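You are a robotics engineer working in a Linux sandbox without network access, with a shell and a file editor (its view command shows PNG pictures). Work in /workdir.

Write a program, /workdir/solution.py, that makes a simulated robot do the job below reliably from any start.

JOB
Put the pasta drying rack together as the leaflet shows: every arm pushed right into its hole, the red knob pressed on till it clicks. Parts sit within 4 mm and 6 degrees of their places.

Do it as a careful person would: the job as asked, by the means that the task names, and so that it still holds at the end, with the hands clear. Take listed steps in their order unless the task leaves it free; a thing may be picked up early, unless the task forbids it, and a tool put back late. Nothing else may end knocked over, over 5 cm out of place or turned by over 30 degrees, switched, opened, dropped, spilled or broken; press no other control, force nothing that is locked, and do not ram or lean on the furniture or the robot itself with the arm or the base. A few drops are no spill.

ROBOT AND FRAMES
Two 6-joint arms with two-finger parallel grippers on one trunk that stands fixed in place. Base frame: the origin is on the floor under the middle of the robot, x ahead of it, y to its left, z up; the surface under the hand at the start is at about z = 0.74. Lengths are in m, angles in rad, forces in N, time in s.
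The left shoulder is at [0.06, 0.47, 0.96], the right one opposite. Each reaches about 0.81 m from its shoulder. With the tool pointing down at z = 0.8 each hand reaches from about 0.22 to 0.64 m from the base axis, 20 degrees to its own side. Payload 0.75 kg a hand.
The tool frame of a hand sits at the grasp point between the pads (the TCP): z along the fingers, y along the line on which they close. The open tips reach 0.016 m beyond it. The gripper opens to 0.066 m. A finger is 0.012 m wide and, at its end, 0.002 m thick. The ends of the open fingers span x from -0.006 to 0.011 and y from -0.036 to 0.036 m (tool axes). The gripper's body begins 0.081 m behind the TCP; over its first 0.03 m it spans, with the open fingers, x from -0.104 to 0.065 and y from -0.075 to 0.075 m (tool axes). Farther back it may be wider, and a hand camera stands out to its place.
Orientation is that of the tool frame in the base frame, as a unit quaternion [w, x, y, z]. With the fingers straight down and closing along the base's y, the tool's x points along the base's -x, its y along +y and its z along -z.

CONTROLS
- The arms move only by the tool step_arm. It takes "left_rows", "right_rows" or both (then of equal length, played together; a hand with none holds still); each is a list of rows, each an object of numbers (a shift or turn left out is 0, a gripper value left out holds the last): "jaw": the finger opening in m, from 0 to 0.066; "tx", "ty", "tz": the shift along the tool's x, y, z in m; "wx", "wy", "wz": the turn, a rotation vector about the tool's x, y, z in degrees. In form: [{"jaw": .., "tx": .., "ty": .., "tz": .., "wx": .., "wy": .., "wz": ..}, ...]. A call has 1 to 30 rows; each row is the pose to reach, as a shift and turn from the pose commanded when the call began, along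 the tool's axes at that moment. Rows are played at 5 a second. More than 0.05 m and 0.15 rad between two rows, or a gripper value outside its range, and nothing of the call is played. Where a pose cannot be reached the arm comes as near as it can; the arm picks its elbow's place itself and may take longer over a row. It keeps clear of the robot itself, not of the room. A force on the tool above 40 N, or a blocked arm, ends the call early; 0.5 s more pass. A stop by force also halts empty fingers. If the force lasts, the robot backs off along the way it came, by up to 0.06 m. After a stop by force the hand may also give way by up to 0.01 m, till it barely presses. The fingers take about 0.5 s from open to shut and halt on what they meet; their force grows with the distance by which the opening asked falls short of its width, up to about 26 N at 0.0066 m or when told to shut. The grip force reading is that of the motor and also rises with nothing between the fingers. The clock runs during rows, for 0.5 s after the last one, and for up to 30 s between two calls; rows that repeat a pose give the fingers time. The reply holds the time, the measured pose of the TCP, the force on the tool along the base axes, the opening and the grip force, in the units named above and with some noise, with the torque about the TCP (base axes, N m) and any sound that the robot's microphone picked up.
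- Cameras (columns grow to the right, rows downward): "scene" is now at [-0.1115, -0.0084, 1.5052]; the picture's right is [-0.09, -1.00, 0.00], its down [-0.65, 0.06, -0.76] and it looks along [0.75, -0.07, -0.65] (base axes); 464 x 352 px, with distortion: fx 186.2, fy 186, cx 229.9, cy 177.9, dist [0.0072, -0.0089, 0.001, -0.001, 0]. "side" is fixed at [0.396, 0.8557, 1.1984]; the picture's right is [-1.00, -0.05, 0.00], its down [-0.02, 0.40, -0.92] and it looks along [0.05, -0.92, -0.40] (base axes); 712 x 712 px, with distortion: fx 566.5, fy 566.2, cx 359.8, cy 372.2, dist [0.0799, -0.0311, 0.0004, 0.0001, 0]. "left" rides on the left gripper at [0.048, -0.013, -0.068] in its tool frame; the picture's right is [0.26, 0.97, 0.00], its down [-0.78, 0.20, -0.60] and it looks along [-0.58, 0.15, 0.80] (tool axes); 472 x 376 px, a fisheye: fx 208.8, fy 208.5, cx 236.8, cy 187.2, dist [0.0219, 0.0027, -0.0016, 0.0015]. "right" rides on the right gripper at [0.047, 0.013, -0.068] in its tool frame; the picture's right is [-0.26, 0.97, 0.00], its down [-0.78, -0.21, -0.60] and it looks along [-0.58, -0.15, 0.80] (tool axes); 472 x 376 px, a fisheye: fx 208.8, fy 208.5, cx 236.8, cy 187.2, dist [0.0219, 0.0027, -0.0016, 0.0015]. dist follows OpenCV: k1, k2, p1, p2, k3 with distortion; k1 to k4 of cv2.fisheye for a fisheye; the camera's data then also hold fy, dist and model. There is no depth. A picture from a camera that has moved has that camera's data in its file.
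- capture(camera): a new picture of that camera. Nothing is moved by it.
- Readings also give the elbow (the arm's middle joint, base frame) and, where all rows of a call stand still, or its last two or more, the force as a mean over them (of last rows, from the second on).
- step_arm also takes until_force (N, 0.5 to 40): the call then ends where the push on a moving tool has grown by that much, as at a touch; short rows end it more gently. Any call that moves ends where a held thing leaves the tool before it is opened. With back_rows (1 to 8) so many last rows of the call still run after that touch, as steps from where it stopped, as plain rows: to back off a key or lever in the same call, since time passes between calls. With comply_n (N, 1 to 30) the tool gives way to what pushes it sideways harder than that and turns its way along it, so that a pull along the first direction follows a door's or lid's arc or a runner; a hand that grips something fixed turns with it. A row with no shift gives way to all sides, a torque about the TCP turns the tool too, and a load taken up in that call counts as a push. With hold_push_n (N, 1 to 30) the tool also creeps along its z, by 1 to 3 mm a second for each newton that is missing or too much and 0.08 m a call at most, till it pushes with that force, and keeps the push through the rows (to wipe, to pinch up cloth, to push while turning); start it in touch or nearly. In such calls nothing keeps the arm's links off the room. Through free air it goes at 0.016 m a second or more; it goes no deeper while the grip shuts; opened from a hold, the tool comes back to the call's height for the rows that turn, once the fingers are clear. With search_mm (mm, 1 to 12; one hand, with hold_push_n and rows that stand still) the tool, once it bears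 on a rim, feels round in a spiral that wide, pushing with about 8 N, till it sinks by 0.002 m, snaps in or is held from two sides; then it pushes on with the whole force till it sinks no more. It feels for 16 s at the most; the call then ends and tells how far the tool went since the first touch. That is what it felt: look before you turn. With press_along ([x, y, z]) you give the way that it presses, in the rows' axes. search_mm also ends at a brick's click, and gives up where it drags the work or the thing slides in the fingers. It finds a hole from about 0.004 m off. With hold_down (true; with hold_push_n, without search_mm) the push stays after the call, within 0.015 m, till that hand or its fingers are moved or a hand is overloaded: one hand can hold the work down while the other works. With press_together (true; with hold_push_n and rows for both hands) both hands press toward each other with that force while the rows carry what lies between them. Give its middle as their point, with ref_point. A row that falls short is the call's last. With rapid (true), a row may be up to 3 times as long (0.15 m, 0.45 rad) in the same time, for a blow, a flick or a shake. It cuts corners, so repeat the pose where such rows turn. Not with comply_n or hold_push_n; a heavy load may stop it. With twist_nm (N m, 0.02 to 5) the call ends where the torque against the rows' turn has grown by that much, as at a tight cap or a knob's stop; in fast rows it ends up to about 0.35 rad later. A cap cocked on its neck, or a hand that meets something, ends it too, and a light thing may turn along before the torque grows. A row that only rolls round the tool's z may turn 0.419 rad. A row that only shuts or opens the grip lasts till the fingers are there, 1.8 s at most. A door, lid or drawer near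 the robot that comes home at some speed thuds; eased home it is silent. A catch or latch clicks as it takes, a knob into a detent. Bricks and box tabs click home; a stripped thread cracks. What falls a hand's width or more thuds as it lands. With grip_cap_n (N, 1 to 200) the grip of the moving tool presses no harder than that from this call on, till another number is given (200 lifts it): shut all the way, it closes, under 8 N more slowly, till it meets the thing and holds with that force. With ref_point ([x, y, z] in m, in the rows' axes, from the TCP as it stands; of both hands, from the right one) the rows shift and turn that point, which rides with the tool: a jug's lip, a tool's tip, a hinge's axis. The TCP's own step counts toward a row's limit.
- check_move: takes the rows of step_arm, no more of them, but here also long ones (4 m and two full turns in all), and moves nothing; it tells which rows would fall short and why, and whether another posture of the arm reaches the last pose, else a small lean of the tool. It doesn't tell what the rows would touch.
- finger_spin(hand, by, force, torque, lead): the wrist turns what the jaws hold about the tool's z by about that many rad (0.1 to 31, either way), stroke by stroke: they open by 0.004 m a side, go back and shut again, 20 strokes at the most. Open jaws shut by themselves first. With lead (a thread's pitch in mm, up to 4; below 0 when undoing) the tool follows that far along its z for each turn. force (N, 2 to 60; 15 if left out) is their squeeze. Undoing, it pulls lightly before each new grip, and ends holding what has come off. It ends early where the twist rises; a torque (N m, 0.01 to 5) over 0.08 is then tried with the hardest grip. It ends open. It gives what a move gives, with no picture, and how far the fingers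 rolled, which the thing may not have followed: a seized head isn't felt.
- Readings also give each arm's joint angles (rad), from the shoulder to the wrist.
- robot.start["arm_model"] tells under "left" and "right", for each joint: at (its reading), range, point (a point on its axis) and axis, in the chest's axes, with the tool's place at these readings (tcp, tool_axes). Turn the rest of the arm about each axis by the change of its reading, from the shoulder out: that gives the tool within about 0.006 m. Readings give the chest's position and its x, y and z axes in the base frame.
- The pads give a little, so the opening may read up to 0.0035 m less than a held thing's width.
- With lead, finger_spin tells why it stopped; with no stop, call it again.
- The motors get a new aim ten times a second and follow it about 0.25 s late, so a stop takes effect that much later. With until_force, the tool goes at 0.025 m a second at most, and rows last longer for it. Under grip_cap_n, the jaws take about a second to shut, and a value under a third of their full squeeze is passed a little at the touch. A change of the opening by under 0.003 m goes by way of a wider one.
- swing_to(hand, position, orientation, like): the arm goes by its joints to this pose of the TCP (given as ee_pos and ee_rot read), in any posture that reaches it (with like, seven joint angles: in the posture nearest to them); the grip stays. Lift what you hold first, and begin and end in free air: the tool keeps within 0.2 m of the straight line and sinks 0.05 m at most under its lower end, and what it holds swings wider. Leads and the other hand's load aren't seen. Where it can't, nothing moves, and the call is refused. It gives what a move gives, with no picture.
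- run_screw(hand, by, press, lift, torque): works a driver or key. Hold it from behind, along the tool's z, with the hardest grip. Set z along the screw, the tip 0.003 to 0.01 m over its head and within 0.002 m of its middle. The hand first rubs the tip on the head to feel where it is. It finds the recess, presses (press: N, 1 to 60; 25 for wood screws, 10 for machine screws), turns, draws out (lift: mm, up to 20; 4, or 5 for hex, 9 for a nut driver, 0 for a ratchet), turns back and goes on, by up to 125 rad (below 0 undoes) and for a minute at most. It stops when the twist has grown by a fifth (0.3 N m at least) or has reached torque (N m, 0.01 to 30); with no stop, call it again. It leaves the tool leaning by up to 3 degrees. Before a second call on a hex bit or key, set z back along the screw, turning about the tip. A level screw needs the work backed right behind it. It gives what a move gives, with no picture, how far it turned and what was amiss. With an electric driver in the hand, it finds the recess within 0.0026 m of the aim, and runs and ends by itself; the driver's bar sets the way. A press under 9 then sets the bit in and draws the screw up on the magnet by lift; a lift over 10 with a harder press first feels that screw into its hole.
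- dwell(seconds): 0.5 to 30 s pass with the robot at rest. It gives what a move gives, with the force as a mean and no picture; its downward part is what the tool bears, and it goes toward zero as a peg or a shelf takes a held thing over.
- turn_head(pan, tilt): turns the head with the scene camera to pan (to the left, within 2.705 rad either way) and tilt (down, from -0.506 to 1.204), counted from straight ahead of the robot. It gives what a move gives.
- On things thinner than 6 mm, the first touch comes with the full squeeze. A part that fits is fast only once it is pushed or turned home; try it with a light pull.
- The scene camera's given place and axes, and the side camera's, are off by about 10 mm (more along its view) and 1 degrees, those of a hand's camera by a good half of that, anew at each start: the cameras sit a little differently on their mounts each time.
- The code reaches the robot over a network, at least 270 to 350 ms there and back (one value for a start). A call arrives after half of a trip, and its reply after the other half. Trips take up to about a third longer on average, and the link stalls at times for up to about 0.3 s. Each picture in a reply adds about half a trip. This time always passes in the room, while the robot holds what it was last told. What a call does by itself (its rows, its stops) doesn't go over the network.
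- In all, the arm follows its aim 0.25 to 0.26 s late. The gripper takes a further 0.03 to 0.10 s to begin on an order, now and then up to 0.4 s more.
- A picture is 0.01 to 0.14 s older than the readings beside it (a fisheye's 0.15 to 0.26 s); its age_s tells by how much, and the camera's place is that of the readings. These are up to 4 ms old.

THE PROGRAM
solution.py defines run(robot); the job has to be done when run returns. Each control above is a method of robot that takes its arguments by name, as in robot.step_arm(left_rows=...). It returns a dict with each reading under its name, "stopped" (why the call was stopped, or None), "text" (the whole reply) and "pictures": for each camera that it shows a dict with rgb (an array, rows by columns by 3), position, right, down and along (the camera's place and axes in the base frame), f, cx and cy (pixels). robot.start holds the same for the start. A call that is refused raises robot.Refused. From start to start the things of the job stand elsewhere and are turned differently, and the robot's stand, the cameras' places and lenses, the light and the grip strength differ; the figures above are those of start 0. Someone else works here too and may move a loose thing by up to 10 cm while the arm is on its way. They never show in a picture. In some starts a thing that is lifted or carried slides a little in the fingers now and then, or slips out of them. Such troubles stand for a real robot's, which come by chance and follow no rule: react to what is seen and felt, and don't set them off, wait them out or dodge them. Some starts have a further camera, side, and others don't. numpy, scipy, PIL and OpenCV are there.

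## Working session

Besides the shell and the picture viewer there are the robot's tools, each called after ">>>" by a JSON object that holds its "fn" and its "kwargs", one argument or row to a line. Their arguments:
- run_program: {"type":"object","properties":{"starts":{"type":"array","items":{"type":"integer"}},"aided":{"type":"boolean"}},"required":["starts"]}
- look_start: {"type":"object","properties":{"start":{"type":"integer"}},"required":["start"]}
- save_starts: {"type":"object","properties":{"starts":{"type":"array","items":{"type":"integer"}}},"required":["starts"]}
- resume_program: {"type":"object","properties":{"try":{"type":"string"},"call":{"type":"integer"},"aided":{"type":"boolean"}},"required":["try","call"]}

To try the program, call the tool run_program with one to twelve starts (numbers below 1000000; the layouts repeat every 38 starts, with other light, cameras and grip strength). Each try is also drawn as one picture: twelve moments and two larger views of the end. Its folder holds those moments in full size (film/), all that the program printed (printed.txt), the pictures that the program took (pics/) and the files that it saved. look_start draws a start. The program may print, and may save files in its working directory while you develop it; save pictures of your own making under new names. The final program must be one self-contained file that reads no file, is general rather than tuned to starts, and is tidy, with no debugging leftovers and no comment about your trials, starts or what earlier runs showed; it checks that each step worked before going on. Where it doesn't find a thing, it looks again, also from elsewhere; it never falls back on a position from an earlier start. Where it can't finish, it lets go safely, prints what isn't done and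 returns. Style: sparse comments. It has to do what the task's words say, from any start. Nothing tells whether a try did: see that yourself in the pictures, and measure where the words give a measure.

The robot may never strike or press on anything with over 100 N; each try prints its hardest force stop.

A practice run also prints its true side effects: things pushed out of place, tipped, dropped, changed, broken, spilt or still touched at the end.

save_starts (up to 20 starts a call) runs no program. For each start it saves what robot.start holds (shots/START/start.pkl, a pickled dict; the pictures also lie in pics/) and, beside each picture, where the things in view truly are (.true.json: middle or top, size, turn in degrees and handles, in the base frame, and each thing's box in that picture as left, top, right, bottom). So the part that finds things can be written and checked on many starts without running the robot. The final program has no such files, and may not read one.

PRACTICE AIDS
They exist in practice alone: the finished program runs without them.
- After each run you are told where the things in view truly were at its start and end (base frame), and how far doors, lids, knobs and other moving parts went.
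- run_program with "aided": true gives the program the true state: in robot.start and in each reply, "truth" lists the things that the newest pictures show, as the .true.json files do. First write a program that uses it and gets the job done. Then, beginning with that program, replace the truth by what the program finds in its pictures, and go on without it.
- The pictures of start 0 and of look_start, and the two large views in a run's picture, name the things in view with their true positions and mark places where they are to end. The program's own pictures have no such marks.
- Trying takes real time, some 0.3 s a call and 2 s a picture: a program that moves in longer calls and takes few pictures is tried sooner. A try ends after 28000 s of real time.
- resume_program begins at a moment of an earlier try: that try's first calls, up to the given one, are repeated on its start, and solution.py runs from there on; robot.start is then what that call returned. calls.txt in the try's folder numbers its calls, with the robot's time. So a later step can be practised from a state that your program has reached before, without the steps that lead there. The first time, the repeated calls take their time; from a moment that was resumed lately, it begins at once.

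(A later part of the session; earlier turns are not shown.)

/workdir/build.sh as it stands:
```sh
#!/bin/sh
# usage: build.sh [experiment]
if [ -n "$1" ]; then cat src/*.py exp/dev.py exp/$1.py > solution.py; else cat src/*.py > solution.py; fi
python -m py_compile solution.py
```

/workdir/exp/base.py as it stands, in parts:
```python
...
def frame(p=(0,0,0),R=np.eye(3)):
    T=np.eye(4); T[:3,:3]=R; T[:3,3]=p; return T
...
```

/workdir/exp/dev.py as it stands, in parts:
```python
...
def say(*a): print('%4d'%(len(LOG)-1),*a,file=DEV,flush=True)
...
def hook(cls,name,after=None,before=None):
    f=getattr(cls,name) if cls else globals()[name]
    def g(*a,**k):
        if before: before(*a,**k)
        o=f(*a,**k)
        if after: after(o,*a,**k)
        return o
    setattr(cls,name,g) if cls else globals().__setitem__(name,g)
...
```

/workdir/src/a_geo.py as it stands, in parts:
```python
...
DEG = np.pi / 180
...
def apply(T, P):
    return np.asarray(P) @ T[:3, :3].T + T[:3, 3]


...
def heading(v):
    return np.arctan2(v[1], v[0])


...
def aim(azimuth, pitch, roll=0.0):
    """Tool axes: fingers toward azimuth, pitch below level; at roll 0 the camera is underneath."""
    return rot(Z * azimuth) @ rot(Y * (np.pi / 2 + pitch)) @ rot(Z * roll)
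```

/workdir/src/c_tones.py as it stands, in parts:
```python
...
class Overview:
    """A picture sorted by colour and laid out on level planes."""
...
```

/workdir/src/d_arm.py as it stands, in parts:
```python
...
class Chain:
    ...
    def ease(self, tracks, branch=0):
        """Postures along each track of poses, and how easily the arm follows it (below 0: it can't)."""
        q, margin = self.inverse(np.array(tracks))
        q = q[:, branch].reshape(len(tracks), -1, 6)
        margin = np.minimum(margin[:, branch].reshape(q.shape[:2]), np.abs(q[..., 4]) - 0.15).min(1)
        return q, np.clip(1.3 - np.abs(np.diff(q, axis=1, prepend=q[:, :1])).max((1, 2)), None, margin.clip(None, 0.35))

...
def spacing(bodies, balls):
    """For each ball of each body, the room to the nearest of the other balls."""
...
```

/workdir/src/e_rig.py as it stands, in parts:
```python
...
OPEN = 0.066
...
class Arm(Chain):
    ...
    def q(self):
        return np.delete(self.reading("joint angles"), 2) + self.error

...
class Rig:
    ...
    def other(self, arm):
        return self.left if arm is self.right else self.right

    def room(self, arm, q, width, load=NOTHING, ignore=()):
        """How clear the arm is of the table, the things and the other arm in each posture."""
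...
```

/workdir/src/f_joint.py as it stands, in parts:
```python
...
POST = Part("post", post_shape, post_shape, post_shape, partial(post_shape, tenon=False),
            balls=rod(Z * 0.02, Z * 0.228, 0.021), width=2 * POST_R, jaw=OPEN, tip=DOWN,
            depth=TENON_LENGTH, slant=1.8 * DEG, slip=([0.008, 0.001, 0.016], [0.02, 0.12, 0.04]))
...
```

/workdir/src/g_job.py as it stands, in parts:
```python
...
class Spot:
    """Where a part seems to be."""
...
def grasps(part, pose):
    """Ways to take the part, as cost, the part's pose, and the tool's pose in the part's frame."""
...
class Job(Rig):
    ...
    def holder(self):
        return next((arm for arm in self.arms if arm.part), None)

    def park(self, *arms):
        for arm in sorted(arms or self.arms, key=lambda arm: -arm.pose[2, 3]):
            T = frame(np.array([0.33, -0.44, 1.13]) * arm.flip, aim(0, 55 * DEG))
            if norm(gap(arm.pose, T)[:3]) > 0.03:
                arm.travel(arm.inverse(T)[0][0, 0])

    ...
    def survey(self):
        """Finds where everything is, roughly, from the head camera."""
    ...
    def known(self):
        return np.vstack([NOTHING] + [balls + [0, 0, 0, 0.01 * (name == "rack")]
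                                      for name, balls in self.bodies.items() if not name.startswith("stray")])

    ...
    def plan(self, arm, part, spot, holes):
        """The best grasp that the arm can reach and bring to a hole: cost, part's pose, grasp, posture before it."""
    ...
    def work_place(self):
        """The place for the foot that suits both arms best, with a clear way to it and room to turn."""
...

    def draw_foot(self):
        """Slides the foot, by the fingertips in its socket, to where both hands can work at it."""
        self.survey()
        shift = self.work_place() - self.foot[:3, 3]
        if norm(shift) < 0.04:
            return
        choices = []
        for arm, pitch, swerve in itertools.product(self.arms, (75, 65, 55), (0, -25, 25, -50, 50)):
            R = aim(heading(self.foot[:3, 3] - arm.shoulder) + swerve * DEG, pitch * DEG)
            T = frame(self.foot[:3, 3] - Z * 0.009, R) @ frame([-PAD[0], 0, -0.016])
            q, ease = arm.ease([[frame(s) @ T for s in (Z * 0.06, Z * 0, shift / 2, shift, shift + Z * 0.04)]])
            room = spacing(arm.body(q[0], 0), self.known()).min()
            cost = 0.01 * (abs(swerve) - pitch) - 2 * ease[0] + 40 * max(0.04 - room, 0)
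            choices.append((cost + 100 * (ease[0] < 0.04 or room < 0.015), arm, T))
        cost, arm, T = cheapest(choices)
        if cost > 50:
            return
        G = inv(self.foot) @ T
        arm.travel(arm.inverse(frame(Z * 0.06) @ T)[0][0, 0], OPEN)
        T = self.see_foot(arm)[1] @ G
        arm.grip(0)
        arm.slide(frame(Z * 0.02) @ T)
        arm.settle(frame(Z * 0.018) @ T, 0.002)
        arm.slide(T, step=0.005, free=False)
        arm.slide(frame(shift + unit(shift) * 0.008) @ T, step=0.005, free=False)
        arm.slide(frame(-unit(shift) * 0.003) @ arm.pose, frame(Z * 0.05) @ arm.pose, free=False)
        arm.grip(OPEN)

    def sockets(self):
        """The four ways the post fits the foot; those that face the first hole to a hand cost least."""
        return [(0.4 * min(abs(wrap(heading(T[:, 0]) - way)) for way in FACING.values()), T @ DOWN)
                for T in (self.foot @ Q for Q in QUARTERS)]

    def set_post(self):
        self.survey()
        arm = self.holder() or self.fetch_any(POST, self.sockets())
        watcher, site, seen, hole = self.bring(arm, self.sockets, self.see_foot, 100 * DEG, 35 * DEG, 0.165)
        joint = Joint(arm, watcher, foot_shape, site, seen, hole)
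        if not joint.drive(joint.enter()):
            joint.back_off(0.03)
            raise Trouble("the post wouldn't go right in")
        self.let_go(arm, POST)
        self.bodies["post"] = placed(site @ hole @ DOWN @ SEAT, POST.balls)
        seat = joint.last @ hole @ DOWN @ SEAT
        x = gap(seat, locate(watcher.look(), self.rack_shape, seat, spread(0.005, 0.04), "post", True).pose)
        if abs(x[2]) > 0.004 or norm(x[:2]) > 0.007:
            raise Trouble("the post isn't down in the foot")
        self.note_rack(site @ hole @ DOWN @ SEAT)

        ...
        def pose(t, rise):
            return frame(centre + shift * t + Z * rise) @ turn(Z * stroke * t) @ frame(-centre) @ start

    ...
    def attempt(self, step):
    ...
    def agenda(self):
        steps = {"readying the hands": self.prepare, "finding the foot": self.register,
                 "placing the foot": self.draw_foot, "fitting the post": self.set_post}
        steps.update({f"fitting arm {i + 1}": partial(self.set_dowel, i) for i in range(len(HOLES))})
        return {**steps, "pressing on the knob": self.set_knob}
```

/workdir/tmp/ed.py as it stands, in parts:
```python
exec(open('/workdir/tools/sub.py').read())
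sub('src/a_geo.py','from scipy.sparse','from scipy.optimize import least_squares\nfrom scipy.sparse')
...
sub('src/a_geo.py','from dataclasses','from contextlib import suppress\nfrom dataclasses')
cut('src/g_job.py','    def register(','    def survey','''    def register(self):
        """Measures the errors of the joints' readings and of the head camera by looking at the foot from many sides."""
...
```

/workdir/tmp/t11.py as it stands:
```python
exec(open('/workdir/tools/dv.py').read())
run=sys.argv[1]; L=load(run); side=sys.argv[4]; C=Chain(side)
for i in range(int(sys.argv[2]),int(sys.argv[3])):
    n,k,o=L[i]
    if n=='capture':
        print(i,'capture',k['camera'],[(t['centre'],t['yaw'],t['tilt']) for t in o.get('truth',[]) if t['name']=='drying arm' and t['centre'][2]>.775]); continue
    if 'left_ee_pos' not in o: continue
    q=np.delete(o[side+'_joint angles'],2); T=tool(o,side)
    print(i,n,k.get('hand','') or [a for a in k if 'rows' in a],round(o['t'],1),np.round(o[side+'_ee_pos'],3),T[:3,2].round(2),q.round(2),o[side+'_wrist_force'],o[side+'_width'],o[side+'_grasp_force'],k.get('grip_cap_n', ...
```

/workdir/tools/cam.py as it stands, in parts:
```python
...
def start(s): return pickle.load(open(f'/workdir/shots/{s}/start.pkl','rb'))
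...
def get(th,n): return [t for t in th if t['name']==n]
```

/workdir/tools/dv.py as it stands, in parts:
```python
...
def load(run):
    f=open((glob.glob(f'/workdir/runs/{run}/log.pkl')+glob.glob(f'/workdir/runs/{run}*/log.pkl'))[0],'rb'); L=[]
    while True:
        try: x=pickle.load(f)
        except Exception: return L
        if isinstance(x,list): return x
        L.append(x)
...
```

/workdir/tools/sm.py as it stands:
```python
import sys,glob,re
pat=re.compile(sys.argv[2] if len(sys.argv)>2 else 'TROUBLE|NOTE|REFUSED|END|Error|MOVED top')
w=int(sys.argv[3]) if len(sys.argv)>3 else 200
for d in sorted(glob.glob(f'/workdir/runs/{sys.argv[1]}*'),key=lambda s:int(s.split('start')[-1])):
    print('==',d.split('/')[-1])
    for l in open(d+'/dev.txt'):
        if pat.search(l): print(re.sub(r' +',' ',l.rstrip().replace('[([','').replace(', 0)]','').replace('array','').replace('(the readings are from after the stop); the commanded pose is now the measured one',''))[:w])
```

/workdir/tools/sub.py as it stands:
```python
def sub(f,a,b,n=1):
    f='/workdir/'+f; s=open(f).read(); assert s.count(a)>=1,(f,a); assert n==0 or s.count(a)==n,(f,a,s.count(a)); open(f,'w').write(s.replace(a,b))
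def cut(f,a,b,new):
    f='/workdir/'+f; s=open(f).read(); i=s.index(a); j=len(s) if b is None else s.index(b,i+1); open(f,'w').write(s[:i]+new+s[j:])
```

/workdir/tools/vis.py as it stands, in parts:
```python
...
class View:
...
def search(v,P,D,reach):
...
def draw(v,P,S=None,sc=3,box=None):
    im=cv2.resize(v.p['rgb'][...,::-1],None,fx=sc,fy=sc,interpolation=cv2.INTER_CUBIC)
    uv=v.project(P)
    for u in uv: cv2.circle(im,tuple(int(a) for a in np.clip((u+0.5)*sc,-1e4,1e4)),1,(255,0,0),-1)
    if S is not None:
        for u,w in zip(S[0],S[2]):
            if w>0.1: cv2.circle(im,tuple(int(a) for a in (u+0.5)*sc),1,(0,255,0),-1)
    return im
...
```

```bash
cd /workdir && python3 - <<'E'
exec(open('/workdir/tools/sub.py').read())
f='src/g_job.py'
sub(f,'''    def draw_foot(self):
        """Slides the foot, by the fingertips in its socket, to where both hands can work at it."""
        self.survey()
        shift = self.work_place() - self.foot[:3, 3]
        if norm(shift) < 0.04:
            return
        choices = []
''','''    def place_foot(self):
        """Slides the foot until the head sees it where both hands can work at it."""
        self.survey()
        for _ in range(3):
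            shift = self.work_place() - self.foot[:3, 3]
            if self.holder() or norm(shift) < 0.04:
                return
            self.draw_foot(shift)
            self.survey()

    def draw_foot(self, shift):
        """Slides the foot by the fingertips in its socket, if a hand has room for that."""
        choices = []
''')
sub(f,'''    def set_post(self):
        self.survey()
''','''    def set_post(self):
        self.place_foot()
''')
sub(f,'"placing the foot": self.draw_foot','"placing the foot": self.place_foot')
E
cat > tmp/t64.py <<'E'
exec(open('/workdir/tools/dv.py').read())
class R: pass
for run,c in (('063_start304',75),('063_start306',83),('063_start308',62)):
    L=load(run); r=R(); r.start=[l[2] for l in L[:c] if 'left_ee_pos' in l[2]][-1]; j=Job(r)
    pic=L[c][2]['pictures']['scene']; j.park=lambda *a:None; j.overview=lambda pan=0:Overview(View(pic)); j.survey()
    t=[t for t in L[c][2]['truth'] if t['name']=='rack post'][0]
    print(run,t['centre'],t['yaw'],[(apply(s.pose,Z*.1225).round(3),round(heading(s.pose[:,2])/DEG),round(s.pose[2,2])) for s in j.spots[POST]])
    for yaw in (t['yaw'],t['yaw']+180):
        T=frame(t['centre'],aim(yaw*DEG,0))@frame(-Z*.1225)
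        for arm in j.arms:
            o=list(grasps(POST,T)); q,e=arm.ease([[T @ G @ frame(-Z * 0.04), T @ G, frame(Z * 0.05) @ T @ G] for _, T, G in o])
            print('  ',yaw,arm.side,'%.1f'%j.plan(arm,POST,Spot('post 0',T),j.sockets())[0],'best ease %.2f'%e.max(),[(round(o[k][2][2,3],2),round(np.arccos(o[k][2][2,2])/DEG),round(j.room(arm,q[k],OPEN,ignore=('post 0','other arm')).min(),3)) for k in np.flatnonzero(e>.04)][:6])
E
python3 tmp/t64.py
```

```text
063_start304 [0.693, 0.083, 0.76] -171.0 [(array([0.684, 0.076, 0.764]), 100, 0)]
   -171.0 left 17.9 best ease 0.18 [(np.float64(0.19), 135, np.float64(-0.013)), (np.float64(0.23), 125, np.float64(-0.0)), (np.float64(0.23), 115, np.float64(-0.001)), (np.float64(0.23), 135, np.float64(-0.012)), (np.float64(0.23), 135, np.float64(-0.013)), (np.float64(0.23), 105, np.float64(-0.001))]
   -171.0 right 100.0 best ease -0.21 []
   9.0 left 33.5 best ease 0.13 [(np.float64(0.04), 60, np.float64(0.0)), (np.float64(0.04), 45, np.float64(0.001))]
   9.0 right 100.0 best ease -0.24 []
063_start306 [0.68, 0.19, 0.76] 173.0 [(array([0.676, 0.188, 0.764]), 80, 0)]
   173.0 left -1.6 best ease 0.35 [(np.float64(0.16), 125, np.float64(0.009)), (np.float64(0.16), 125, np.float64(-0.0)), (np.float64(0.16), 125, np.float64(-0.0)), (np.float64(0.16), 115, np.float64(0.008)), (np.float64(0.16), 115, np.float64(-0.001)), (np.float64(0.16), 115, np.float64(-0.001))]
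   173.0 right 100.0 best ease -0.88 []
   353.0 left 2.3 best ease 0.35 [(np.float64(0.15), 45, np.float64(0.01)), (np.float64(0.15), 45, np.float64(0.001)), (np.float64(0.12), 60, np.float64(0.009)), (np.float64(0.12), 60, np.float64(0.0)), (np.float64(0.12), 45, np.float64(0.01)), (np.float64(0.12), 45, np.float64(0.001))]
   353.0 right 100.0 best ease -0.93 []
063_start308 [0.714, -0.025, 0.76] -16.0 [(array([ 0.712, -0.028,  0.764]), 70, 0)]
   -16.0 left 100.0 best ease -0.12 []
   -16.0 right 100.0 best ease -0.24 []
   164.0 left 100.0 best ease 0.05 [(np.float64(0.23), 145, np.float64(-0.03))]
   164.0 right 100.0 best ease -0.21 []
```

```bash
cd /workdir && cat > tmp/t65.py <<'E'
exec(open('/workdir/tools/dv.py').read())
import os
n=0
for d in sorted(glob.glob('/workdir/runs/0[3-6]*_start*')):
    run=os.path.basename(d)
    if not os.path.exists(d+'/log.pkl'): continue
    L=load(run); n+=1; last={}; st=None
    for i,(nm,k,o) in enumerate(L):
        if not isinstance(o,dict): continue
        if 'left_ee_pos' in o: st=o
        seen={}
        for t in o.get('truth',[]) or []:
            if t['name'] in ('rack foot','rack post','top knob'): seen[t['name']]=t
            elif t['name']=='drying board': seen['board%d'%(t['centre'][1]>0)]=t
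        for key,t in seen.items():
            c=np.array(t['centre'])
            if key in last:
                c0,t0,i0=last[key]
                if norm(c-c0)>.015 and abs(c[2]-c0[2])<.003 and abs(t['tilt']-t0['tilt'])<5 and c[2]<.88:
                    touched=any(isinstance(L[m][2],dict) and 'left_ee_pos' in L[m][2] and any(norm(np.array(L[m][2][s+'_ee_pos'])[:2]-c[:2])<.03 for s in('left','right')) for m in range(i0,i+1))
                    if not touched: print(run,i0,i,key,c0,c,t0['yaw'],t['yaw'])
            last[key]=(c,t,i)
print(n,'runs')
E
python3 tmp/t65.py 2>&1 | tail -50
```

```text
038_start23 191 192 rack foot [ 0.389 -0.016  0.753] [0.398 0.036 0.754] -26.0 -27.0
038_start23 191 192 rack post [ 0.387 -0.011  0.868] [0.397 0.043 0.869] 64.0 63.0
038_start23 191 192 board1 [0.437 0.222 0.756] [0.441 0.241 0.756] -85.0 -88.0
038_start29 197 198 rack foot [ 0.405 -0.035  0.753] [ 0.42  -0.01   0.753] 57.0 67.0
038_start29 197 198 rack post [ 0.407 -0.035  0.868] [ 0.423 -0.007  0.868] -122.0 -113.0
052_start157 40 41 rack foot [ 0.551 -0.08   0.753] [ 0.501 -0.104  0.753] -137.0 -139.0
052_start157 45 46 rack foot [ 0.492 -0.108  0.753] [ 0.479 -0.096  0.753] -139.0 -137.0
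052_start181 49 50 rack foot [ 0.396 -0.037  0.753] [ 0.346 -0.066  0.753] 67.0 66.0
052_start181 50 51 rack foot [ 0.346 -0.066  0.753] [ 0.329 -0.075  0.753] 66.0 66.0
052_start181 55 56 rack foot [ 0.33  -0.076  0.753] [ 0.356 -0.06   0.753] 66.0 67.0
053_start160 65 66 rack post [0.661 0.036 0.76 ] [0.708 0.052 0.76 ] -167.0 18.0
063_start309 91 92 rack post [0.713 0.231 0.76 ] [0.697 0.241 0.762] -55.0 -54.0
063_start309 141 142 rack post [0.684 0.248 0.76 ] [0.667 0.255 0.761] -52.0 -50.0
063_start309 141 142 board1 [0.429 0.233 0.756] [0.414 0.237 0.756] -90.0 -90.0
063_start313 44 45 rack foot [0.558 0.087 0.753] [0.586 0.145 0.753] 136.0 137.0
78 runs
```

```bash
cd /workdir && python3 tmp/t11.py 052_start157 37 48 right | cut -c1-150;  python3 tmp/t11.py 052_start157 37 48 left | cut -c1-150; python3 - <<'E'
import glob,re,numpy as np
for d in sorted(glob.glob('/workdir/runs/0[4-6]*_start*/dev.txt')):
    s=open(d).read()
    m=re.search(r'place \[\s*([-\d.]+)\s+([-\d.]+)\s*\] \[\s*([-\d.]+)\s+([-\d.]+)\s*\]',s); k=re.search(r'STEP set_post.*?SURVEY.*?\[\(\[([-\d.]+), ([-\d.]+)',s,re.S)
    if m and k:
        e=np.hypot(float(m[1])-float(k[1]),float(m[2])-float(k[2]))
        if e>.035: print(d.split('/')[-2],m.groups(),k.groups(),round(e,3))
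E
grep -h "Unseen\|missed" runs/0{46,47,49,55,57,58,59}_start*/dev.txt | grep TROUBLE | sed 's/^ *[0-9]* //' | cut -c1-110 | sort | uniq -c
```

```text
37 swing_to left 49.3 [ 0.33  -0.441  1.128] [ 0.57 -0.   -0.82] [ 0.19 -0.65  2.03 -0.12  1.17  0.2 ] [2.3, 1.0, 1.7] 0.066 0.1  
38 capture scene []
39 swing_to right 52.3 [ 0.502 -0.274  1.056] [ 0.47  0.17 -0.87] [ 0.43  0.09  1.57 -0.05  0.97  0.09] [-9.3, -4.0, -2.2] 0.066 0.1  
40 swing_to right 54.1 [ 0.547 -0.072  0.832] [ 0.32  0.28 -0.9 ] [ 0.68  0.84  1.09  0.02  0.78 -0.01] [-12.1, -9.6, 2.1] 0.066 0.0  
41 capture right []
42 step_arm ['right_rows'] 56.6 [ 0.547 -0.071  0.832] [ 0.32  0.28 -0.9 ] [ 0.68  0.84  1.08  0.03  0.78 -0.01] [-12.4, -10.4, 1.7] 0.0 26.0 200 
43 step_arm ['right_rows'] 58.6 [ 0.521 -0.102  0.792] [ 0.32  0.28 -0.9 ] [ 0.66  0.77  1.36  0.04  0.57 -0.03] [14.7, 11.4, -6.6] 0.0 26.2  
44 step_arm ['right_rows'] 59.6 [ 0.52  -0.101  0.789] [ 0.32  0.28 -0.91] [ 0.67  0.78  1.36  0.04  0.56 -0.02] [-7.2, -5.1, 3.3] 0.0 25.5  
45 step_arm ['right_rows'] 61.5 [ 0.524 -0.098  0.785] [ 0.34  0.29 -0.89] [ 0.67  0.79  1.36  0.04  0.53 -0.02] [-2.1, -1.6, 8.8] 0.0 25.8  
46 step_arm ['right_rows'] 67.5 [ 0.438 -0.041  0.785] [ 0.34  0.29 -0.89] [ 0.88  0.73  1.49 -0.18  0.47  0.38] [6.1, 0.6, 6.6] 0.0 25.9  
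47 step_arm ['right_rows'] 69.7 [ 0.438 -0.04   0.836] [ 0.34  0.29 -0.89] [ 0.88  0.63  1.47 -0.14  0.58  0.34] [1.5, 1.5, -7.7] 0.0 25.6  
37 swing_to left 49.3 [0.33  0.44  1.129] [ 0.58 -0.   -0.82] [ 0.19 -0.66  2.03 -0.11  1.17  0.2 ] [5.8, -1.9, 4.0] 0.066 0.1  
38 capture scene []
39 swing_to right 52.3 [0.33  0.441 1.128] [ 0.57  0.   -0.82] [ 0.19 -0.66  2.03 -0.12  1.17  0.21] [5.6, 1.3, 2.8] 0.066 0.0  
40 swing_to right 54.1 [0.33  0.441 1.128] [ 0.57  0.   -0.82] [ 0.19 -0.66  2.03 -0.12  1.17  0.21] [5.4, 0.8, 2.8] 0.066 0.1  
41 capture right []
42 step_arm ['right_rows'] 56.6 [0.329 0.441 1.128] [ 0.57  0.   -0.82] [ 0.19 -0.66  2.03 -0.12  1.17  0.21] [4.6, 0.5, 2.7] 0.066 0.1 200 
43 step_arm ['right_rows'] 58.6 [0.329 0.441 1.128] [ 0.57  0.   -0.82] [ 0.19 -0.66  2.03 -0.12  1.17  0.21] [4.8, 0.9, 1.1] 0.066 0.1  
44 step_arm ['right_rows'] 59.6 [0.329 0.441 1.128] [ 0.57  0.   -0.82] [ 0.19 -0.66  2.03 -0.12  1.17  0.21] [4.0, -0.1, 1.6] 0.066 0.1  
45 step_arm ['right_rows'] 61.5 [0.329 0.441 1.128] [ 0.57  0.   -0.82] [ 0.19 -0.66  2.04 -0.12  1.17  0.21] [4.3, 0.8, 2.7] 0.066 0.0  
46 step_arm ['right_rows'] 67.5 [0.329 0.441 1.127] [ 0.57  0.   -0.82] [ 0.19 -0.66  2.04 -0.12  1.17  0.21] [2.0, 0.2, -0.2] 0.066 0.1  
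47 step_arm ['right_rows'] 69.7 [0.329 0.441 1.127] [ 0.57  0.   -0.82] [ 0.19 -0.66  2.04 -0.12  1.17  0.21] [2.8, -0.1, 0.1] 0.066 0.2  
042_start57 ('0.47', '0.', '0.372', '0.052') ('0.327', '-0.02') 0.144
042_start61 ('0.47', '0.', '0.428', '-0.06') ('0.37', '-0.129') 0.163
046_start76 ('0.46', '0.', '0.42', '0.') ('0.412', '0.001') 0.048
047_start106 ('0.47', '0.', '0.444', '0.024') ('0.433', '0.023') 0.044
048_start114 ('0.46', '0.', '0.42', '0.') ('0.412', '0.001') 0.048
051_start147 ('0.47', '0.', '0.54', '-0.096') ('0.451', '-0.089') 0.091
052_start152 ('0.46', '0.', '0.42', '0.') ('0.412', '0.001') 0.048
052_start157 ('0.46', '-0.01', '0.552', '-0.072') ('0.479', '-0.096') 0.088
052_start181 ('0.46', '0.', '0.404', '-0.04') ('0.356', '-0.06') 0.12
055_start262 ('0.46', '0.', '0.552', '0.028') ('0.397', '0.077') 0.099
056_start228 ('0.46', '0.', '0.42', '0.') ('0.412', '0.001') 0.048
059_start288 ('0.46', '0.', '0.508', '-0.028') ('0.523', '0.029') 0.069
059_start294 ('0.47', '-0.02', '0.536', '-0.036') ('0.464', '-0.082') 0.062
059_start296 ('0.47', '0.', '0.44', '0.024') ('0.433', '0.023') 0.044
059_start299 ('0.47', '-0.02', '0.536', '-0.104') ('0.432', '-0.098') 0.087
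059_start300 ('0.47', '0.', '0.552', '0.028') ('0.496', '-0.034') 0.043
063_start313 ('0.47', '0.06', '0.56', '0.088') ('0.586', '0.145') 0.144
      3 TROUBLE Trouble('the fingers missed the arm') [('set_dowel', 1752), ('insert_dowel', 1704), ('fetch_dowel', 17
      1 TROUBLE Unseen("arm 4 wasn't seen in its hole") [('set_dowel', 1636), ('seat_dowel', 1619), ('g', 1747), ('gau
      2 TROUBLE Unseen("arm 6 wasn't seen in its hole") [('set_dowel', 1636), ('seat_dowel', 1619), ('g', 1747), ('gau
     10 TROUBLE Unseen("arm 7 wasn't seen in its hole") [('set_dowel', 1636), ('seat_dowel', 1619), ('g', 1747), ('gau
      5 TROUBLE Unseen("the arm wasn't seen where it should be") [('set_dowel', 1752), ('insert_dowel', 1704), ('fetch
      1 TROUBLE Unseen("the arm wasn't seen where it should be") [('set_dowel', 1847), ('insert_dowel', 1803), ('enter
      6 TROUBLE Unseen("the held arm wasn't seen where it should be") [('set_dowel', 1752), ('insert_dowel', 1711), ('
      1 TROUBLE Unseen("the held post wasn't seen where it should be") [('set_post', 1741), ('fetch_any', 1605), ('fet
      4 TROUBLE Unseen("the knob wasn't seen where it should be") [('set_knob', 1643), ('fetch_any', 1395), ('fetch', 
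      2 TROUBLE Unseen("the knob wasn't seen where it should be") [('set_knob', 1646), ('enter', 1118), ('measure', 10
      1 TROUBLE Unseen("the knob wasn't seen where it should be") [('set_knob', 1872), ('press_knob', 1854), ('fetch_a
      3 TROUBLE Unseen("the knob wasn't seen where it should be") [('set_knob', 1909), ('press_knob', 1891), ('fetch_a
      1 TROUBLE Unseen("the knob wasn't seen where it should be") [('set_knob', 1914), ('press_knob', 1896), ('fetch_a
      2 TROUBLE Unseen("the post wasn't seen where it should be") [('set_post', 1741), ('fetch_any', 1605), ('fetch', 
      1 TROUBLE Unseen('no arm was found') [('set_dowel', 1752), ('insert_dowel', 1704), ('fetch_dowel', 1689), ('cand
```

```bash
cd /workdir && sed -n 10,20p exp/dev.py | cut -c1-260; python3 - <<'E'
import glob,re,numpy as np
for d in sorted(glob.glob('/workdir/runs/0[4-6]*_start*/dev.txt')):
    step=''; first=True
    for l in open(d):
        if 'STEP' in l: step=l.split('STEP')[1].strip()
        m=re.search(r'^\s*(\d+) MOVED (.*?) \[(.*?)\] \[(.*?)\] (\d+)',l)
        if not m: continue
        a,b=(np.array(m[i].split(),float) for i in(3,4))
        if abs(a[2]-b[2])>.004 or np.hypot(*(a-b)[:2])<.025: continue
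        if m[2]=='rack foot' and first and 'set_post' in step: first=False; continue
        if m[2]=='rack post' and a[2]>.865 and a[2]<.87: continue
        if m[2]=='rack post' and a[2]>.88: continue
        print(d.split('/')[-2],step,l.strip()[:90])
E
```

```text
    def __init__(s,r):
        s._r=r; s.start=r.start; s.Refused=r.Refused; LOG.append(('start',{},r.start)); s.truth=r.start.get('truth') or []; ROB[0]=s; s.known={}; s.watch()
    def watch(s):
        for n in ('rack foot','rack post','top knob'):
            for t in s.thing(n):
                c=np.array(t['centre'])
                if n in s.known and norm(c-s.known[n])>0.02 and c[2]<0.88 and (n!='top knob' or c[2]<.78): say('MOVED',n,s.known[n],c,t['tilt'])
                s.known[n]=c
    def __getattr__(s,n):
        f=getattr(s._r,n)
        def g(**k):
040_start43 set_dowel (7,) 673 MOVED rack foot [ 0.483 -0.027  0.753] [ 0.492 -0.054  0.753] 0
042_start57 set_dowel (0,) 152 MOVED rack foot [ 0.352 -0.019  0.753] [0.373 0.    0.753] 0
042_start57 set_dowel (1,) 326 MOVED rack foot [ 0.415 -0.011  0.753] [ 0.441 -0.013  0.753] 0
042_start61 draw_foot () 42 MOVED rack foot [ 0.415 -0.066  0.753] [ 0.377 -0.117  0.753] 0
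042_start61 set_dowel (7,) 2017 MOVED rack foot [ 0.441 -0.053  0.753] [ 0.422 -0.03   0.753] 0
044_start39 f () 120 MOVED rack foot [ 0.479 -0.019  0.753] [ 0.459 -0.043  0.753] 0
044_start39 f () 182 MOVED rack foot [ 0.468 -0.039  0.753] [ 0.443 -0.026  0.753] 0
044_start39 f () 204 MOVED rack foot [ 0.443 -0.026  0.753] [ 0.465 -0.038  0.753] 0
049_start128 set_dowel (0,) 132 MOVED rack foot [0.412 0.031 0.753] [0.439 0.026 0.753] 0
049_start129 set_dowel (4,) 421 MOVED rack foot [ 0.456 -0.015  0.753] [ 0.477 -0.032  0.753] 0
049_start129 set_dowel (4,) 460 MOVED rack foot [ 0.486 -0.035  0.753] [ 0.506 -0.05   0.753] 0
049_start129 set_dowel (4,) 531 MOVED rack foot [ 0.502 -0.045  0.753] [ 0.48  -0.029  0.753] 0
049_start132 set_dowel (6,) 907 MOVED rack foot [0.458 0.075 0.753] [0.44  0.055 0.753] 0
051_start150 set_dowel (1,) 497 MOVED rack foot [0.484 0.115 0.753] [0.503 0.137 0.753] 0
051_start150 set_dowel (2,) 655 MOVED rack foot [0.494 0.105 0.753] [0.476 0.086 0.753] 0
052_start157 draw_foot () 41 MOVED rack foot [ 0.555 -0.079  0.753] [ 0.501 -0.104  0.753] 0
052_start181 draw_foot () 50 MOVED rack foot [ 0.399 -0.036  0.753] [ 0.346 -0.066  0.753] 0
054_start184 set_dowel (1,) 322 MOVED rack foot [ 0.448 -0.027  0.753] [ 0.425 -0.038  0.753] 0
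054_start227 set_dowel (2,) 583 MOVED rack foot [0.459 0.011 0.753] [0.469 0.036 0.753] 0
055_start255 set_knob () 680 MOVED top knob [ 0.595 -0.385  0.773] [ 0.554 -0.359  0.77 ] 103
055_start261 set_knob () 845 MOVED top knob [ 0.616 -0.296  0.773] [ 0.575 -0.302  0.774] 178
058_start282 set_dowel (0,) 136 MOVED rack foot [0.482 0.005 0.753] [0.456 0.001 0.753] 0
059_start288 set_dowel (0,) 118 MOVED rack foot [0.523 0.029 0.753] [0.498 0.022 0.753] 0
059_start294 draw_foot () 53 MOVED rack foot [ 0.53  -0.039  0.753] [ 0.515 -0.096  0.753] 0
059_start294 set_dowel (0,) 146 MOVED rack foot [ 0.466 -0.074  0.753] [ 0.453 -0.05   0.753] 0
059_start295 set_knob () 755 MOVED top knob [ 0.632 -0.357  0.761] [ 0.601 -0.41   0.761] 147
059_start299 draw_foot () 40 MOVED rack foot [ 0.534 -0.106  0.753] [ 0.481 -0.116  0.753] 0
059_start299 set_dowel (0,) 109 MOVED rack foot [ 0.432 -0.098  0.753] [ 0.45  -0.079  0.753] 0
059_start300 draw_foot () 41 MOVED rack foot [0.547 0.029 0.753] [ 0.513 -0.019  0.753] 0
059_start300 set_dowel (1,) 224 MOVED rack foot [ 0.501 -0.037  0.753] [ 0.48  -0.019  0.753] 0
```

```bash
cd /workdir && ./build.sh post && echo built
```

```text
built
```

>>> {"fn": "run_program", "kwargs": {
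  "starts": [313,299,294,157,181,61],
  "aided": true
}}

```text
start 313: the program ran to its end; ended at 159 s after 100 calls; force stops 0; side effects: none; picture: runs/064_start313/film.png
truly, at the start (base frame, m): rack foot middle [0.558, 0.087, 0.753], turned 136.0 degrees; rack post middle [0.444, 0.302, 0.862], turned -50.0 degrees; drying arm middle [0.349, 0.43, 0.77], turned -90.0 degrees; drying arm middle [0.363, -0.166, 0.77], turned -92.0 degrees; drying arm middle [0.397, 0.43, 0.77], turned -90.0 degrees; drying arm middle [0.411, -0.167, 0.77], turned -92.0 degrees; drying arm middle [0.445, 0.43, 0.77], turned -90.0 degrees; drying arm middle [0.459, -0.169, 0.77], turned -92.0 degrees; drying arm middle [0.493, 0.43, 0.77], turned -90.0 degrees; drying arm middle [0.507, -0.17, 0.77], turned -92.0 degrees; top knob middle [0.636, -0.175, 0.773], turned -118.0 degrees; drying board middle [0.487, -0.169, 0.754], turned -92.0 degrees; drying board middle [0.475, 0.43, 0.756], turned -90.0 degrees
truly, at the end (base frame, m): rack foot middle [0.483, 0.067, 0.753], turned 138.0 degrees; rack post middle [0.483, 0.067, 0.867], turned -132.0 degrees; drying arm middle [0.349, 0.43, 0.77], turned -90.0 degrees; drying arm middle [0.363, -0.166, 0.77], turned -92.0 degrees; drying arm middle [0.397, 0.43, 0.77], turned -90.0 degrees; drying arm middle [0.411, -0.167, 0.77], turned -92.0 degrees; drying arm middle [0.445, 0.43, 0.77], turned -90.0 degrees; drying arm middle [0.459, -0.169, 0.77], turned -92.0 degrees; drying arm middle [0.493, 0.43, 0.77], turned -90.0 degrees; drying arm middle [0.507, -0.17, 0.77], turned -92.0 degrees; top knob middle [0.636, -0.175, 0.773], turned -118.0 degrees; drying board middle [0.475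, 0.43, 0.756], turned -90.0 degrees

start 299: the program ran to its end; ended at 158 s after 94 calls; force stops 0; side effects: none; picture: runs/064_start299/film.png
truly, at the start (base frame, m): rack foot middle [0.534, -0.106, 0.753], turned -36.0 degrees; rack post middle [0.645, 0.06, 0.862], turned -87.0 degrees; drying arm middle [0.324, 0.2, 0.77], turned -83.0 degrees; drying arm middle [0.341, -0.362, 0.77], turned -90.0 degrees; drying arm middle [0.372, 0.205, 0.77], turned -83.0 degrees; drying arm middle [0.389, -0.361, 0.77], turned -90.0 degrees; drying arm middle [0.419, 0.211, 0.77], turned -83.0 degrees; drying arm middle [0.437, -0.361, 0.77], turned -90.0 degrees; drying arm middle [0.467, 0.217, 0.77], turned -83.0 degrees; drying arm middle [0.485, -0.361, 0.77], turned -90.0 degrees; top knob middle [0.614, -0.296, 0.773], turned -18.0 degrees; drying board middle [0.449, 0.215, 0.756], turned -83.0 degrees; drying board middle [0.465, -0.361, 0.754], turned -90.0 degrees
truly, at the end (base frame, m): rack foot middle [0.477, -0.029, 0.753], turned -40.0 degrees; rack post middle [0.477, -0.029, 0.867], turned -129.0 degrees; drying arm middle [0.324, 0.2, 0.77], turned -83.0 degrees; drying arm middle [0.341, -0.362, 0.77], turned -90.0 degrees; drying arm middle [0.372, 0.205, 0.77], turned -83.0 degrees; drying arm middle [0.389, -0.361, 0.77], turned -90.0 degrees; drying arm middle [0.419, 0.211, 0.77], turned -83.0 degrees; drying arm middle [0.437, -0.361, 0.77], turned -90.0 degrees; drying arm middle [0.467, 0.217, 0.77], turned -83.0 degrees; drying arm middle [0.485, -0.361, 0.77], turned -90.0 degrees; top knob middle [0.614, -0.296, 0.773], turned -18.0 degrees; drying board middle [0.465, -0.361, 0.754], turned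 -90.0 degrees

start 294: the program ran to its end; ended at 174 s after 106 calls; force stops 0; side effects: none; picture: runs/064_start294/film.png
truly, at the start (base frame, m): rack foot middle [0.53, -0.039, 0.753], turned 92.0 degrees; rack post middle [0.456, 0.124, 0.862], turned -46.0 degrees; drying arm middle [0.28, 0.271, 0.77], turned -89.0 degrees; drying arm middle [0.301, -0.32, 0.77], turned -90.0 degrees; drying arm middle [0.328, 0.272, 0.77], turned -89.0 degrees; drying arm middle [0.349, -0.32, 0.77], turned -90.0 degrees; drying arm middle [0.376, 0.272, 0.77], turned -89.0 degrees; drying arm middle [0.397, -0.32, 0.77], turned -90.0 degrees; drying arm middle [0.424, 0.273, 0.77], turned -89.0 degrees; drying arm middle [0.445, -0.32, 0.77], turned -90.0 degrees; top knob middle [0.555, -0.375, 0.773], turned 158.0 degrees; drying board middle [0.407, 0.273, 0.756], turned -89.0 degrees; drying board middle [0.425, -0.32, 0.754], turned -90.0 degrees
truly, at the end (base frame, m): rack foot middle [0.474, -0.028, 0.753], turned 92.0 degrees; rack post middle [0.474, -0.028, 0.867], turned -88.0 degrees; drying arm middle [0.28, 0.271, 0.77], turned -89.0 degrees; drying arm middle [0.301, -0.32, 0.77], turned -90.0 degrees; drying arm middle [0.328, 0.272, 0.77], turned -89.0 degrees; drying arm middle [0.349, -0.32, 0.77], turned -90.0 degrees; drying arm middle [0.376, 0.272, 0.77], turned -89.0 degrees; drying arm middle [0.397, -0.32, 0.77], turned -90.0 degrees; drying arm middle [0.424, 0.273, 0.77], turned -89.0 degrees; drying arm middle [0.445, -0.32, 0.77], turned -90.0 degrees; top knob middle [0.555, -0.375, 0.773], turned 158.0 degrees; drying board middle [0.425, -0.32, 0.754], turned -90.0 degrees; drying board middle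 [0.407, 0.273, 0.756], turned -89.0 degrees

start 157: the program ran to its end; ended at 152 s after 93 calls; force stops 0; side effects: none; picture: runs/064_start157/film.png
truly, at the start (base frame, m): rack foot middle [0.555, -0.079, 0.753], turned -137.0 degrees; rack post middle [0.646, 0.076, 0.862], turned -164.0 degrees; drying arm middle [0.325, 0.224, 0.77], turned -89.0 degrees; drying arm middle [0.335, -0.376, 0.77], turned -84.0 degrees; drying arm middle [0.373, 0.225, 0.77], turned -89.0 degrees; drying arm middle [0.383, -0.371, 0.77], turned -84.0 degrees; drying arm middle [0.421, 0.225, 0.77], turned -89.0 degrees; drying arm middle [0.43, -0.367, 0.77], turned -84.0 degrees; drying arm middle [0.469, 0.225, 0.77], turned -89.0 degrees; drying arm middle [0.478, -0.362, 0.77], turned -84.0 degrees; top knob middle [0.605, -0.394, 0.773], turned 122.0 degrees; drying board middle [0.451, 0.225, 0.756], turned -89.0 degrees; drying board middle [0.458, -0.364, 0.754], turned -84.0 degrees
truly, at the end (base frame, m): rack foot middle [0.473, -0.017, 0.753], turned -138.0 degrees; rack post middle [0.473, -0.017, 0.867], turned -139.0 degrees; drying arm middle [0.325, 0.224, 0.77], turned -89.0 degrees; drying arm middle [0.335, -0.376, 0.77], turned -84.0 degrees; drying arm middle [0.373, 0.225, 0.77], turned -89.0 degrees; drying arm middle [0.383, -0.371, 0.77], turned -84.0 degrees; drying arm middle [0.421, 0.225, 0.77], turned -89.0 degrees; drying arm middle [0.43, -0.367, 0.77], turned -84.0 degrees; drying arm middle [0.469, 0.225, 0.77], turned -89.0 degrees; drying arm middle [0.478, -0.362, 0.77], turned -84.0 degrees; top knob middle [0.605, -0.394, 0.773], turned 122.0 degrees; drying board middle [0.458, -0.364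, 0.754], turned -84.0 degrees

start 181: the program ran to its end; ended at 170 s after 104 calls; force stops 0; side effects: none; picture: runs/064_start181/film.png
truly, at the start (base frame, m): rack foot middle [0.399, -0.036, 0.753], turned 67.0 degrees; rack post middle [0.273, 0.133, 0.862], turned -137.0 degrees; drying arm middle [0.308, 0.274, 0.77], turned -89.0 degrees; drying arm middle [0.301, -0.32, 0.77], turned -90.0 degrees; drying arm middle [0.356, 0.275, 0.77], turned -89.0 degrees; drying arm middle [0.349, -0.32, 0.77], turned -90.0 degrees; drying arm middle [0.404, 0.276, 0.77], turned -89.0 degrees; drying arm middle [0.397, -0.32, 0.77], turned -90.0 degrees; drying arm middle [0.452, 0.277, 0.77], turned -89.0 degrees; drying arm middle [0.445, -0.32, 0.77], turned -90.0 degrees; top knob middle [0.554, -0.26, 0.773], turned -56.0 degrees; drying board middle [0.434, 0.277, 0.756], turned -89.0 degrees; drying board middle [0.425, -0.32, 0.754], turned -90.0 degrees
truly, at the end (base frame, m): rack foot middle [0.45, 0.011, 0.753], turned 66.0 degrees; rack post middle [0.45, 0.011, 0.867], turned -114.0 degrees; drying arm middle [0.308, 0.274, 0.77], turned -89.0 degrees; drying arm middle [0.301, -0.32, 0.77], turned -90.0 degrees; drying arm middle [0.356, 0.275, 0.77], turned -89.0 degrees; drying arm middle [0.349, -0.32, 0.77], turned -90.0 degrees; drying arm middle [0.404, 0.276, 0.77], turned -89.0 degrees; drying arm middle [0.397, -0.32, 0.77], turned -90.0 degrees; drying arm middle [0.452, 0.277, 0.77], turned -89.0 degrees; drying arm middle [0.445, -0.32, 0.77], turned -90.0 degrees; top knob middle [0.554, -0.26, 0.773], turned -56.0 degrees; drying board middle [0.425, -0.32, 0.754], turned -90.0 degrees;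 drying board middle [0.434, 0.277, 0.756], turned -89.0 degrees

start 61: the program ran to its end; ended at 168 s after 105 calls; force stops 0; side effects: none; picture: runs/064_start61/film.png
truly, at the start (base frame, m): rack foot middle [0.415, -0.066, 0.753], turned 38.0 degrees; rack post middle [0.656, -0.019, 0.862], turned -149.0 degrees; drying arm middle [0.312, 0.21, 0.77], turned -85.0 degrees; drying arm middle [0.372, -0.378, 0.77], turned -85.0 degrees; drying arm middle [0.359, 0.215, 0.77], turned -85.0 degrees; drying arm middle [0.42, -0.374, 0.77], turned -85.0 degrees; drying arm middle [0.407, 0.219, 0.77], turned -85.0 degrees; drying arm middle [0.467, -0.37, 0.77], turned -85.0 degrees; drying arm middle [0.455, 0.224, 0.77], turned -85.0 degrees; drying arm middle [0.515, -0.366, 0.77], turned -85.0 degrees; top knob middle [0.59, -0.293, 0.773], turned -101.0 degrees; drying board middle [0.437, 0.222, 0.756], turned -85.0 degrees; drying board middle [0.495, -0.367, 0.754], turned -85.0 degrees
truly, at the end (base frame, m): rack foot middle [0.47, -0.005, 0.753], turned 39.0 degrees; rack post middle [0.47, -0.005, 0.867], turned -141.0 degrees; drying arm middle [0.312, 0.21, 0.77], turned -85.0 degrees; drying arm middle [0.372, -0.378, 0.77], turned -85.0 degrees; drying arm middle [0.359, 0.215, 0.77], turned -85.0 degrees; drying arm middle [0.42, -0.374, 0.77], turned -85.0 degrees; drying arm middle [0.407, 0.219, 0.77], turned -85.0 degrees; drying arm middle [0.467, -0.37, 0.77], turned -85.0 degrees; drying arm middle [0.455, 0.224, 0.77], turned -85.0 degrees; drying arm middle [0.515, -0.366, 0.77], turned -85.0 degrees; top knob middle [0.59, -0.293, 0.773], turned -101.0 degrees; drying board middle [0.495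, -0.367, 0.754], turned -85.0 degrees
```

```bash
cd /workdir; python3 tools/sm.py 064 'TROUBLE|MOVED|place|NOTE' 130 2>&1 | cut -c1-150; ./build.sh && python3 tools/lint.py; wc solution.py; grep -n "truth\|open(\|print(" solution.py; grep -n "#" solution.py | grep -v "# ----" | cut -c1-170
```

```text
== 064_start61
 38 STEP place_foot ()
 39 place [ 0.47 -0.01] [ 0.42 -0.072]
 53 MOVED rack foot [ 0.415 -0.066 0.753] [ 0.47 -0.005 0.753] 0
 53 place [ 0.47 -0.01] [ 0.472 -0.012]
 54 place [ 0.47 -0.01] [ 0.472 -0.008]
 91 MOVED rack post [ 0.471 -0.006 0.901] [ 0.471 -0.007 0.877] 1
== 064_start157
 37 STEP place_foot ()
 38 place [ 0.46 -0.01] [ 0.556 -0.076]
 51 MOVED rack foot [ 0.555 -0.079 0.753] [ 0.473 -0.017 0.753] 0
 51 place [ 0.46 -0.01] [ 0.472 -0.012]
 52 place [ 0.46 -0.01] [ 0.472 -0.012]
 80 MOVED rack post [ 0.473 -0.015 0.898] [ 0.472 -0.015 0.878] 1
== 064_start181
 47 STEP place_foot ()
 48 place [0.46 0. ] [ 0.404 -0.04 ]
 61 MOVED rack foot [ 0.399 -0.036 0.753] [0.45 0.011 0.753] 0
 61 place [0.46 0. ] [0.46 0.004]
 62 place [0.46 0. ] [0.456 0.004]
== 064_start294
 49 STEP place_foot ()
 50 place [ 0.47 -0.02] [ 0.536 -0.036]
 63 MOVED rack foot [ 0.53 -0.039 0.753] [ 0.474 -0.028 0.753] 0
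 63 place [ 0.47 -0.02] [ 0.48 -0.024]
 64 place [ 0.47 -0.02] [ 0.48 -0.024]
== 064_start299
 36 STEP place_foot ()
 37 place [ 0.47 -0.02] [ 0.536 -0.104]
 50 MOVED rack foot [ 0.534 -0.106 0.753] [ 0.477 -0.029 0.753] 0
 50 place [ 0.47 -0.02] [ 0.476 -0.032]
 51 place [ 0.47 -0.02] [ 0.484 -0.028]
 81 MOVED rack post [ 0.481 -0.029 0.901] [ 0.476 -0.029 0.879] 0
== 064_start313
 39 STEP place_foot ()
 40 place [0.47 0.06] [0.56 0.088]
 53 MOVED rack foot [0.558 0.087 0.753] [0.483 0.067 0.753] 0
 53 place [0.47 0.06] [0.488 0.068]
 54 place [0.47 0.06] [0.484 0.068]
 87 MOVED rack post [0.482 0.069 0.899] [0.484 0.068 0.876] 1
unused def run
 1999 12511 95265 solution.py
1993:        print("The rack is put together.")
1995:        print(f"Stopped because {trouble}. Not done: {', '.join(agenda)}.")
1999:        print(f"The hands aren't clear because {trouble}.")
96:# A shape maps the eye's place in a thing's frame to its visible edge points.
97:# Each point is a row: place, tangent, and the way to the brighter side (zero if not known).
318:# Frames: foot at the socket's mouth, post at the tenon's end, knob at the middle of its ball (all z up);
319:# a dowel (one of the rack's arms) at its middle with z along it; a board at the middle of its top.
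475:# A stencil's rows are points of a thing with a weight: above 0 on it, below 0 just beside it.
480:# Log brightness, red over green and green over blue, all against the table: mean, then spread.
609:# Bodies are sets of balls: x, y, z, radius.
1029:    loose_shape: object  # where it lies ready
1030:    lead_shape: object  # what shows of it from the side while it is held
1031:    sunk_shape: object  # and once it is in its hole
1035:    tip: np.ndarray  # the end that goes in first, with z pointing the way in
1037:    slant: float  # how far askew it may enter
1038:    slip: tuple  # how far it may shift and turn in the fingers, its axis being z and the jaws' line y
1170:            # The hand's own camera can't tell how a dowel has swung between the pads.
1279:MAKESHIFT = 15  # the cost of a grasp that serves only to lay a part down better
1531:        # Gripped steeply, a dowel shows its own hand too little of the post at the low holes.
1802:        # Rising as it turns, the tenon takes weight off the foot; else the post would slip between the pads.
```

```bash
cd /workdir && cat > exp/shove.py <<'E'
# the foot is slid to a wrong place, and later slid away again while the post is in hand
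import zlib
def main(r):
    rng=np.random.default_rng(zlib.crc32(r.start['pictures']['scene']['rgb'].tobytes())); j=Job(r); todo=[1,2]; draw=Job.draw_foot
    def astray(d):
        for _ in range(50):
            a=rng.uniform(0,2*np.pi); p=j.foot[:3,3]+d*np.array([np.cos(a),np.sin(a),0])
            room=min(norm((np.abs(apply(inv(T),p)[:2])-half).clip(0)) for T,half in j.slabs[1:])
            if room>.1 and spacing(np.r_[p,0][None,None],j.known()).min()>.12 and .33<p[0]<.62: return p-j.foot[:3,3]
        return d*X
    def wrong(s,shift):
        if todo and todo[0]==1: todo.pop(0); shift=astray(.06); say('SHOVE',shift)
        draw(s,shift)
    Job.draw_foot=wrong
    def before_bring(s,arm,*a):
        if todo:
            todo.clear(); arms,foot=s.arms,s.foot; s.park(); s.arms=(s.other(arm),); shift=astray(.1); say('SHOVE',shift)
            try: draw(s,shift); s.park()
            finally: s.arms,s.foot=arms,foot
    hook(Job,'bring',None,before_bring)
    try:
        for s in list(j.agenda().values())[:5]: j.attempt(s)
    except Trouble as t: print('GAVE UP',t)
    j.attempt(j.stand_clear); j.survey()
E
./build.sh shove && echo built
```

```text
built
```

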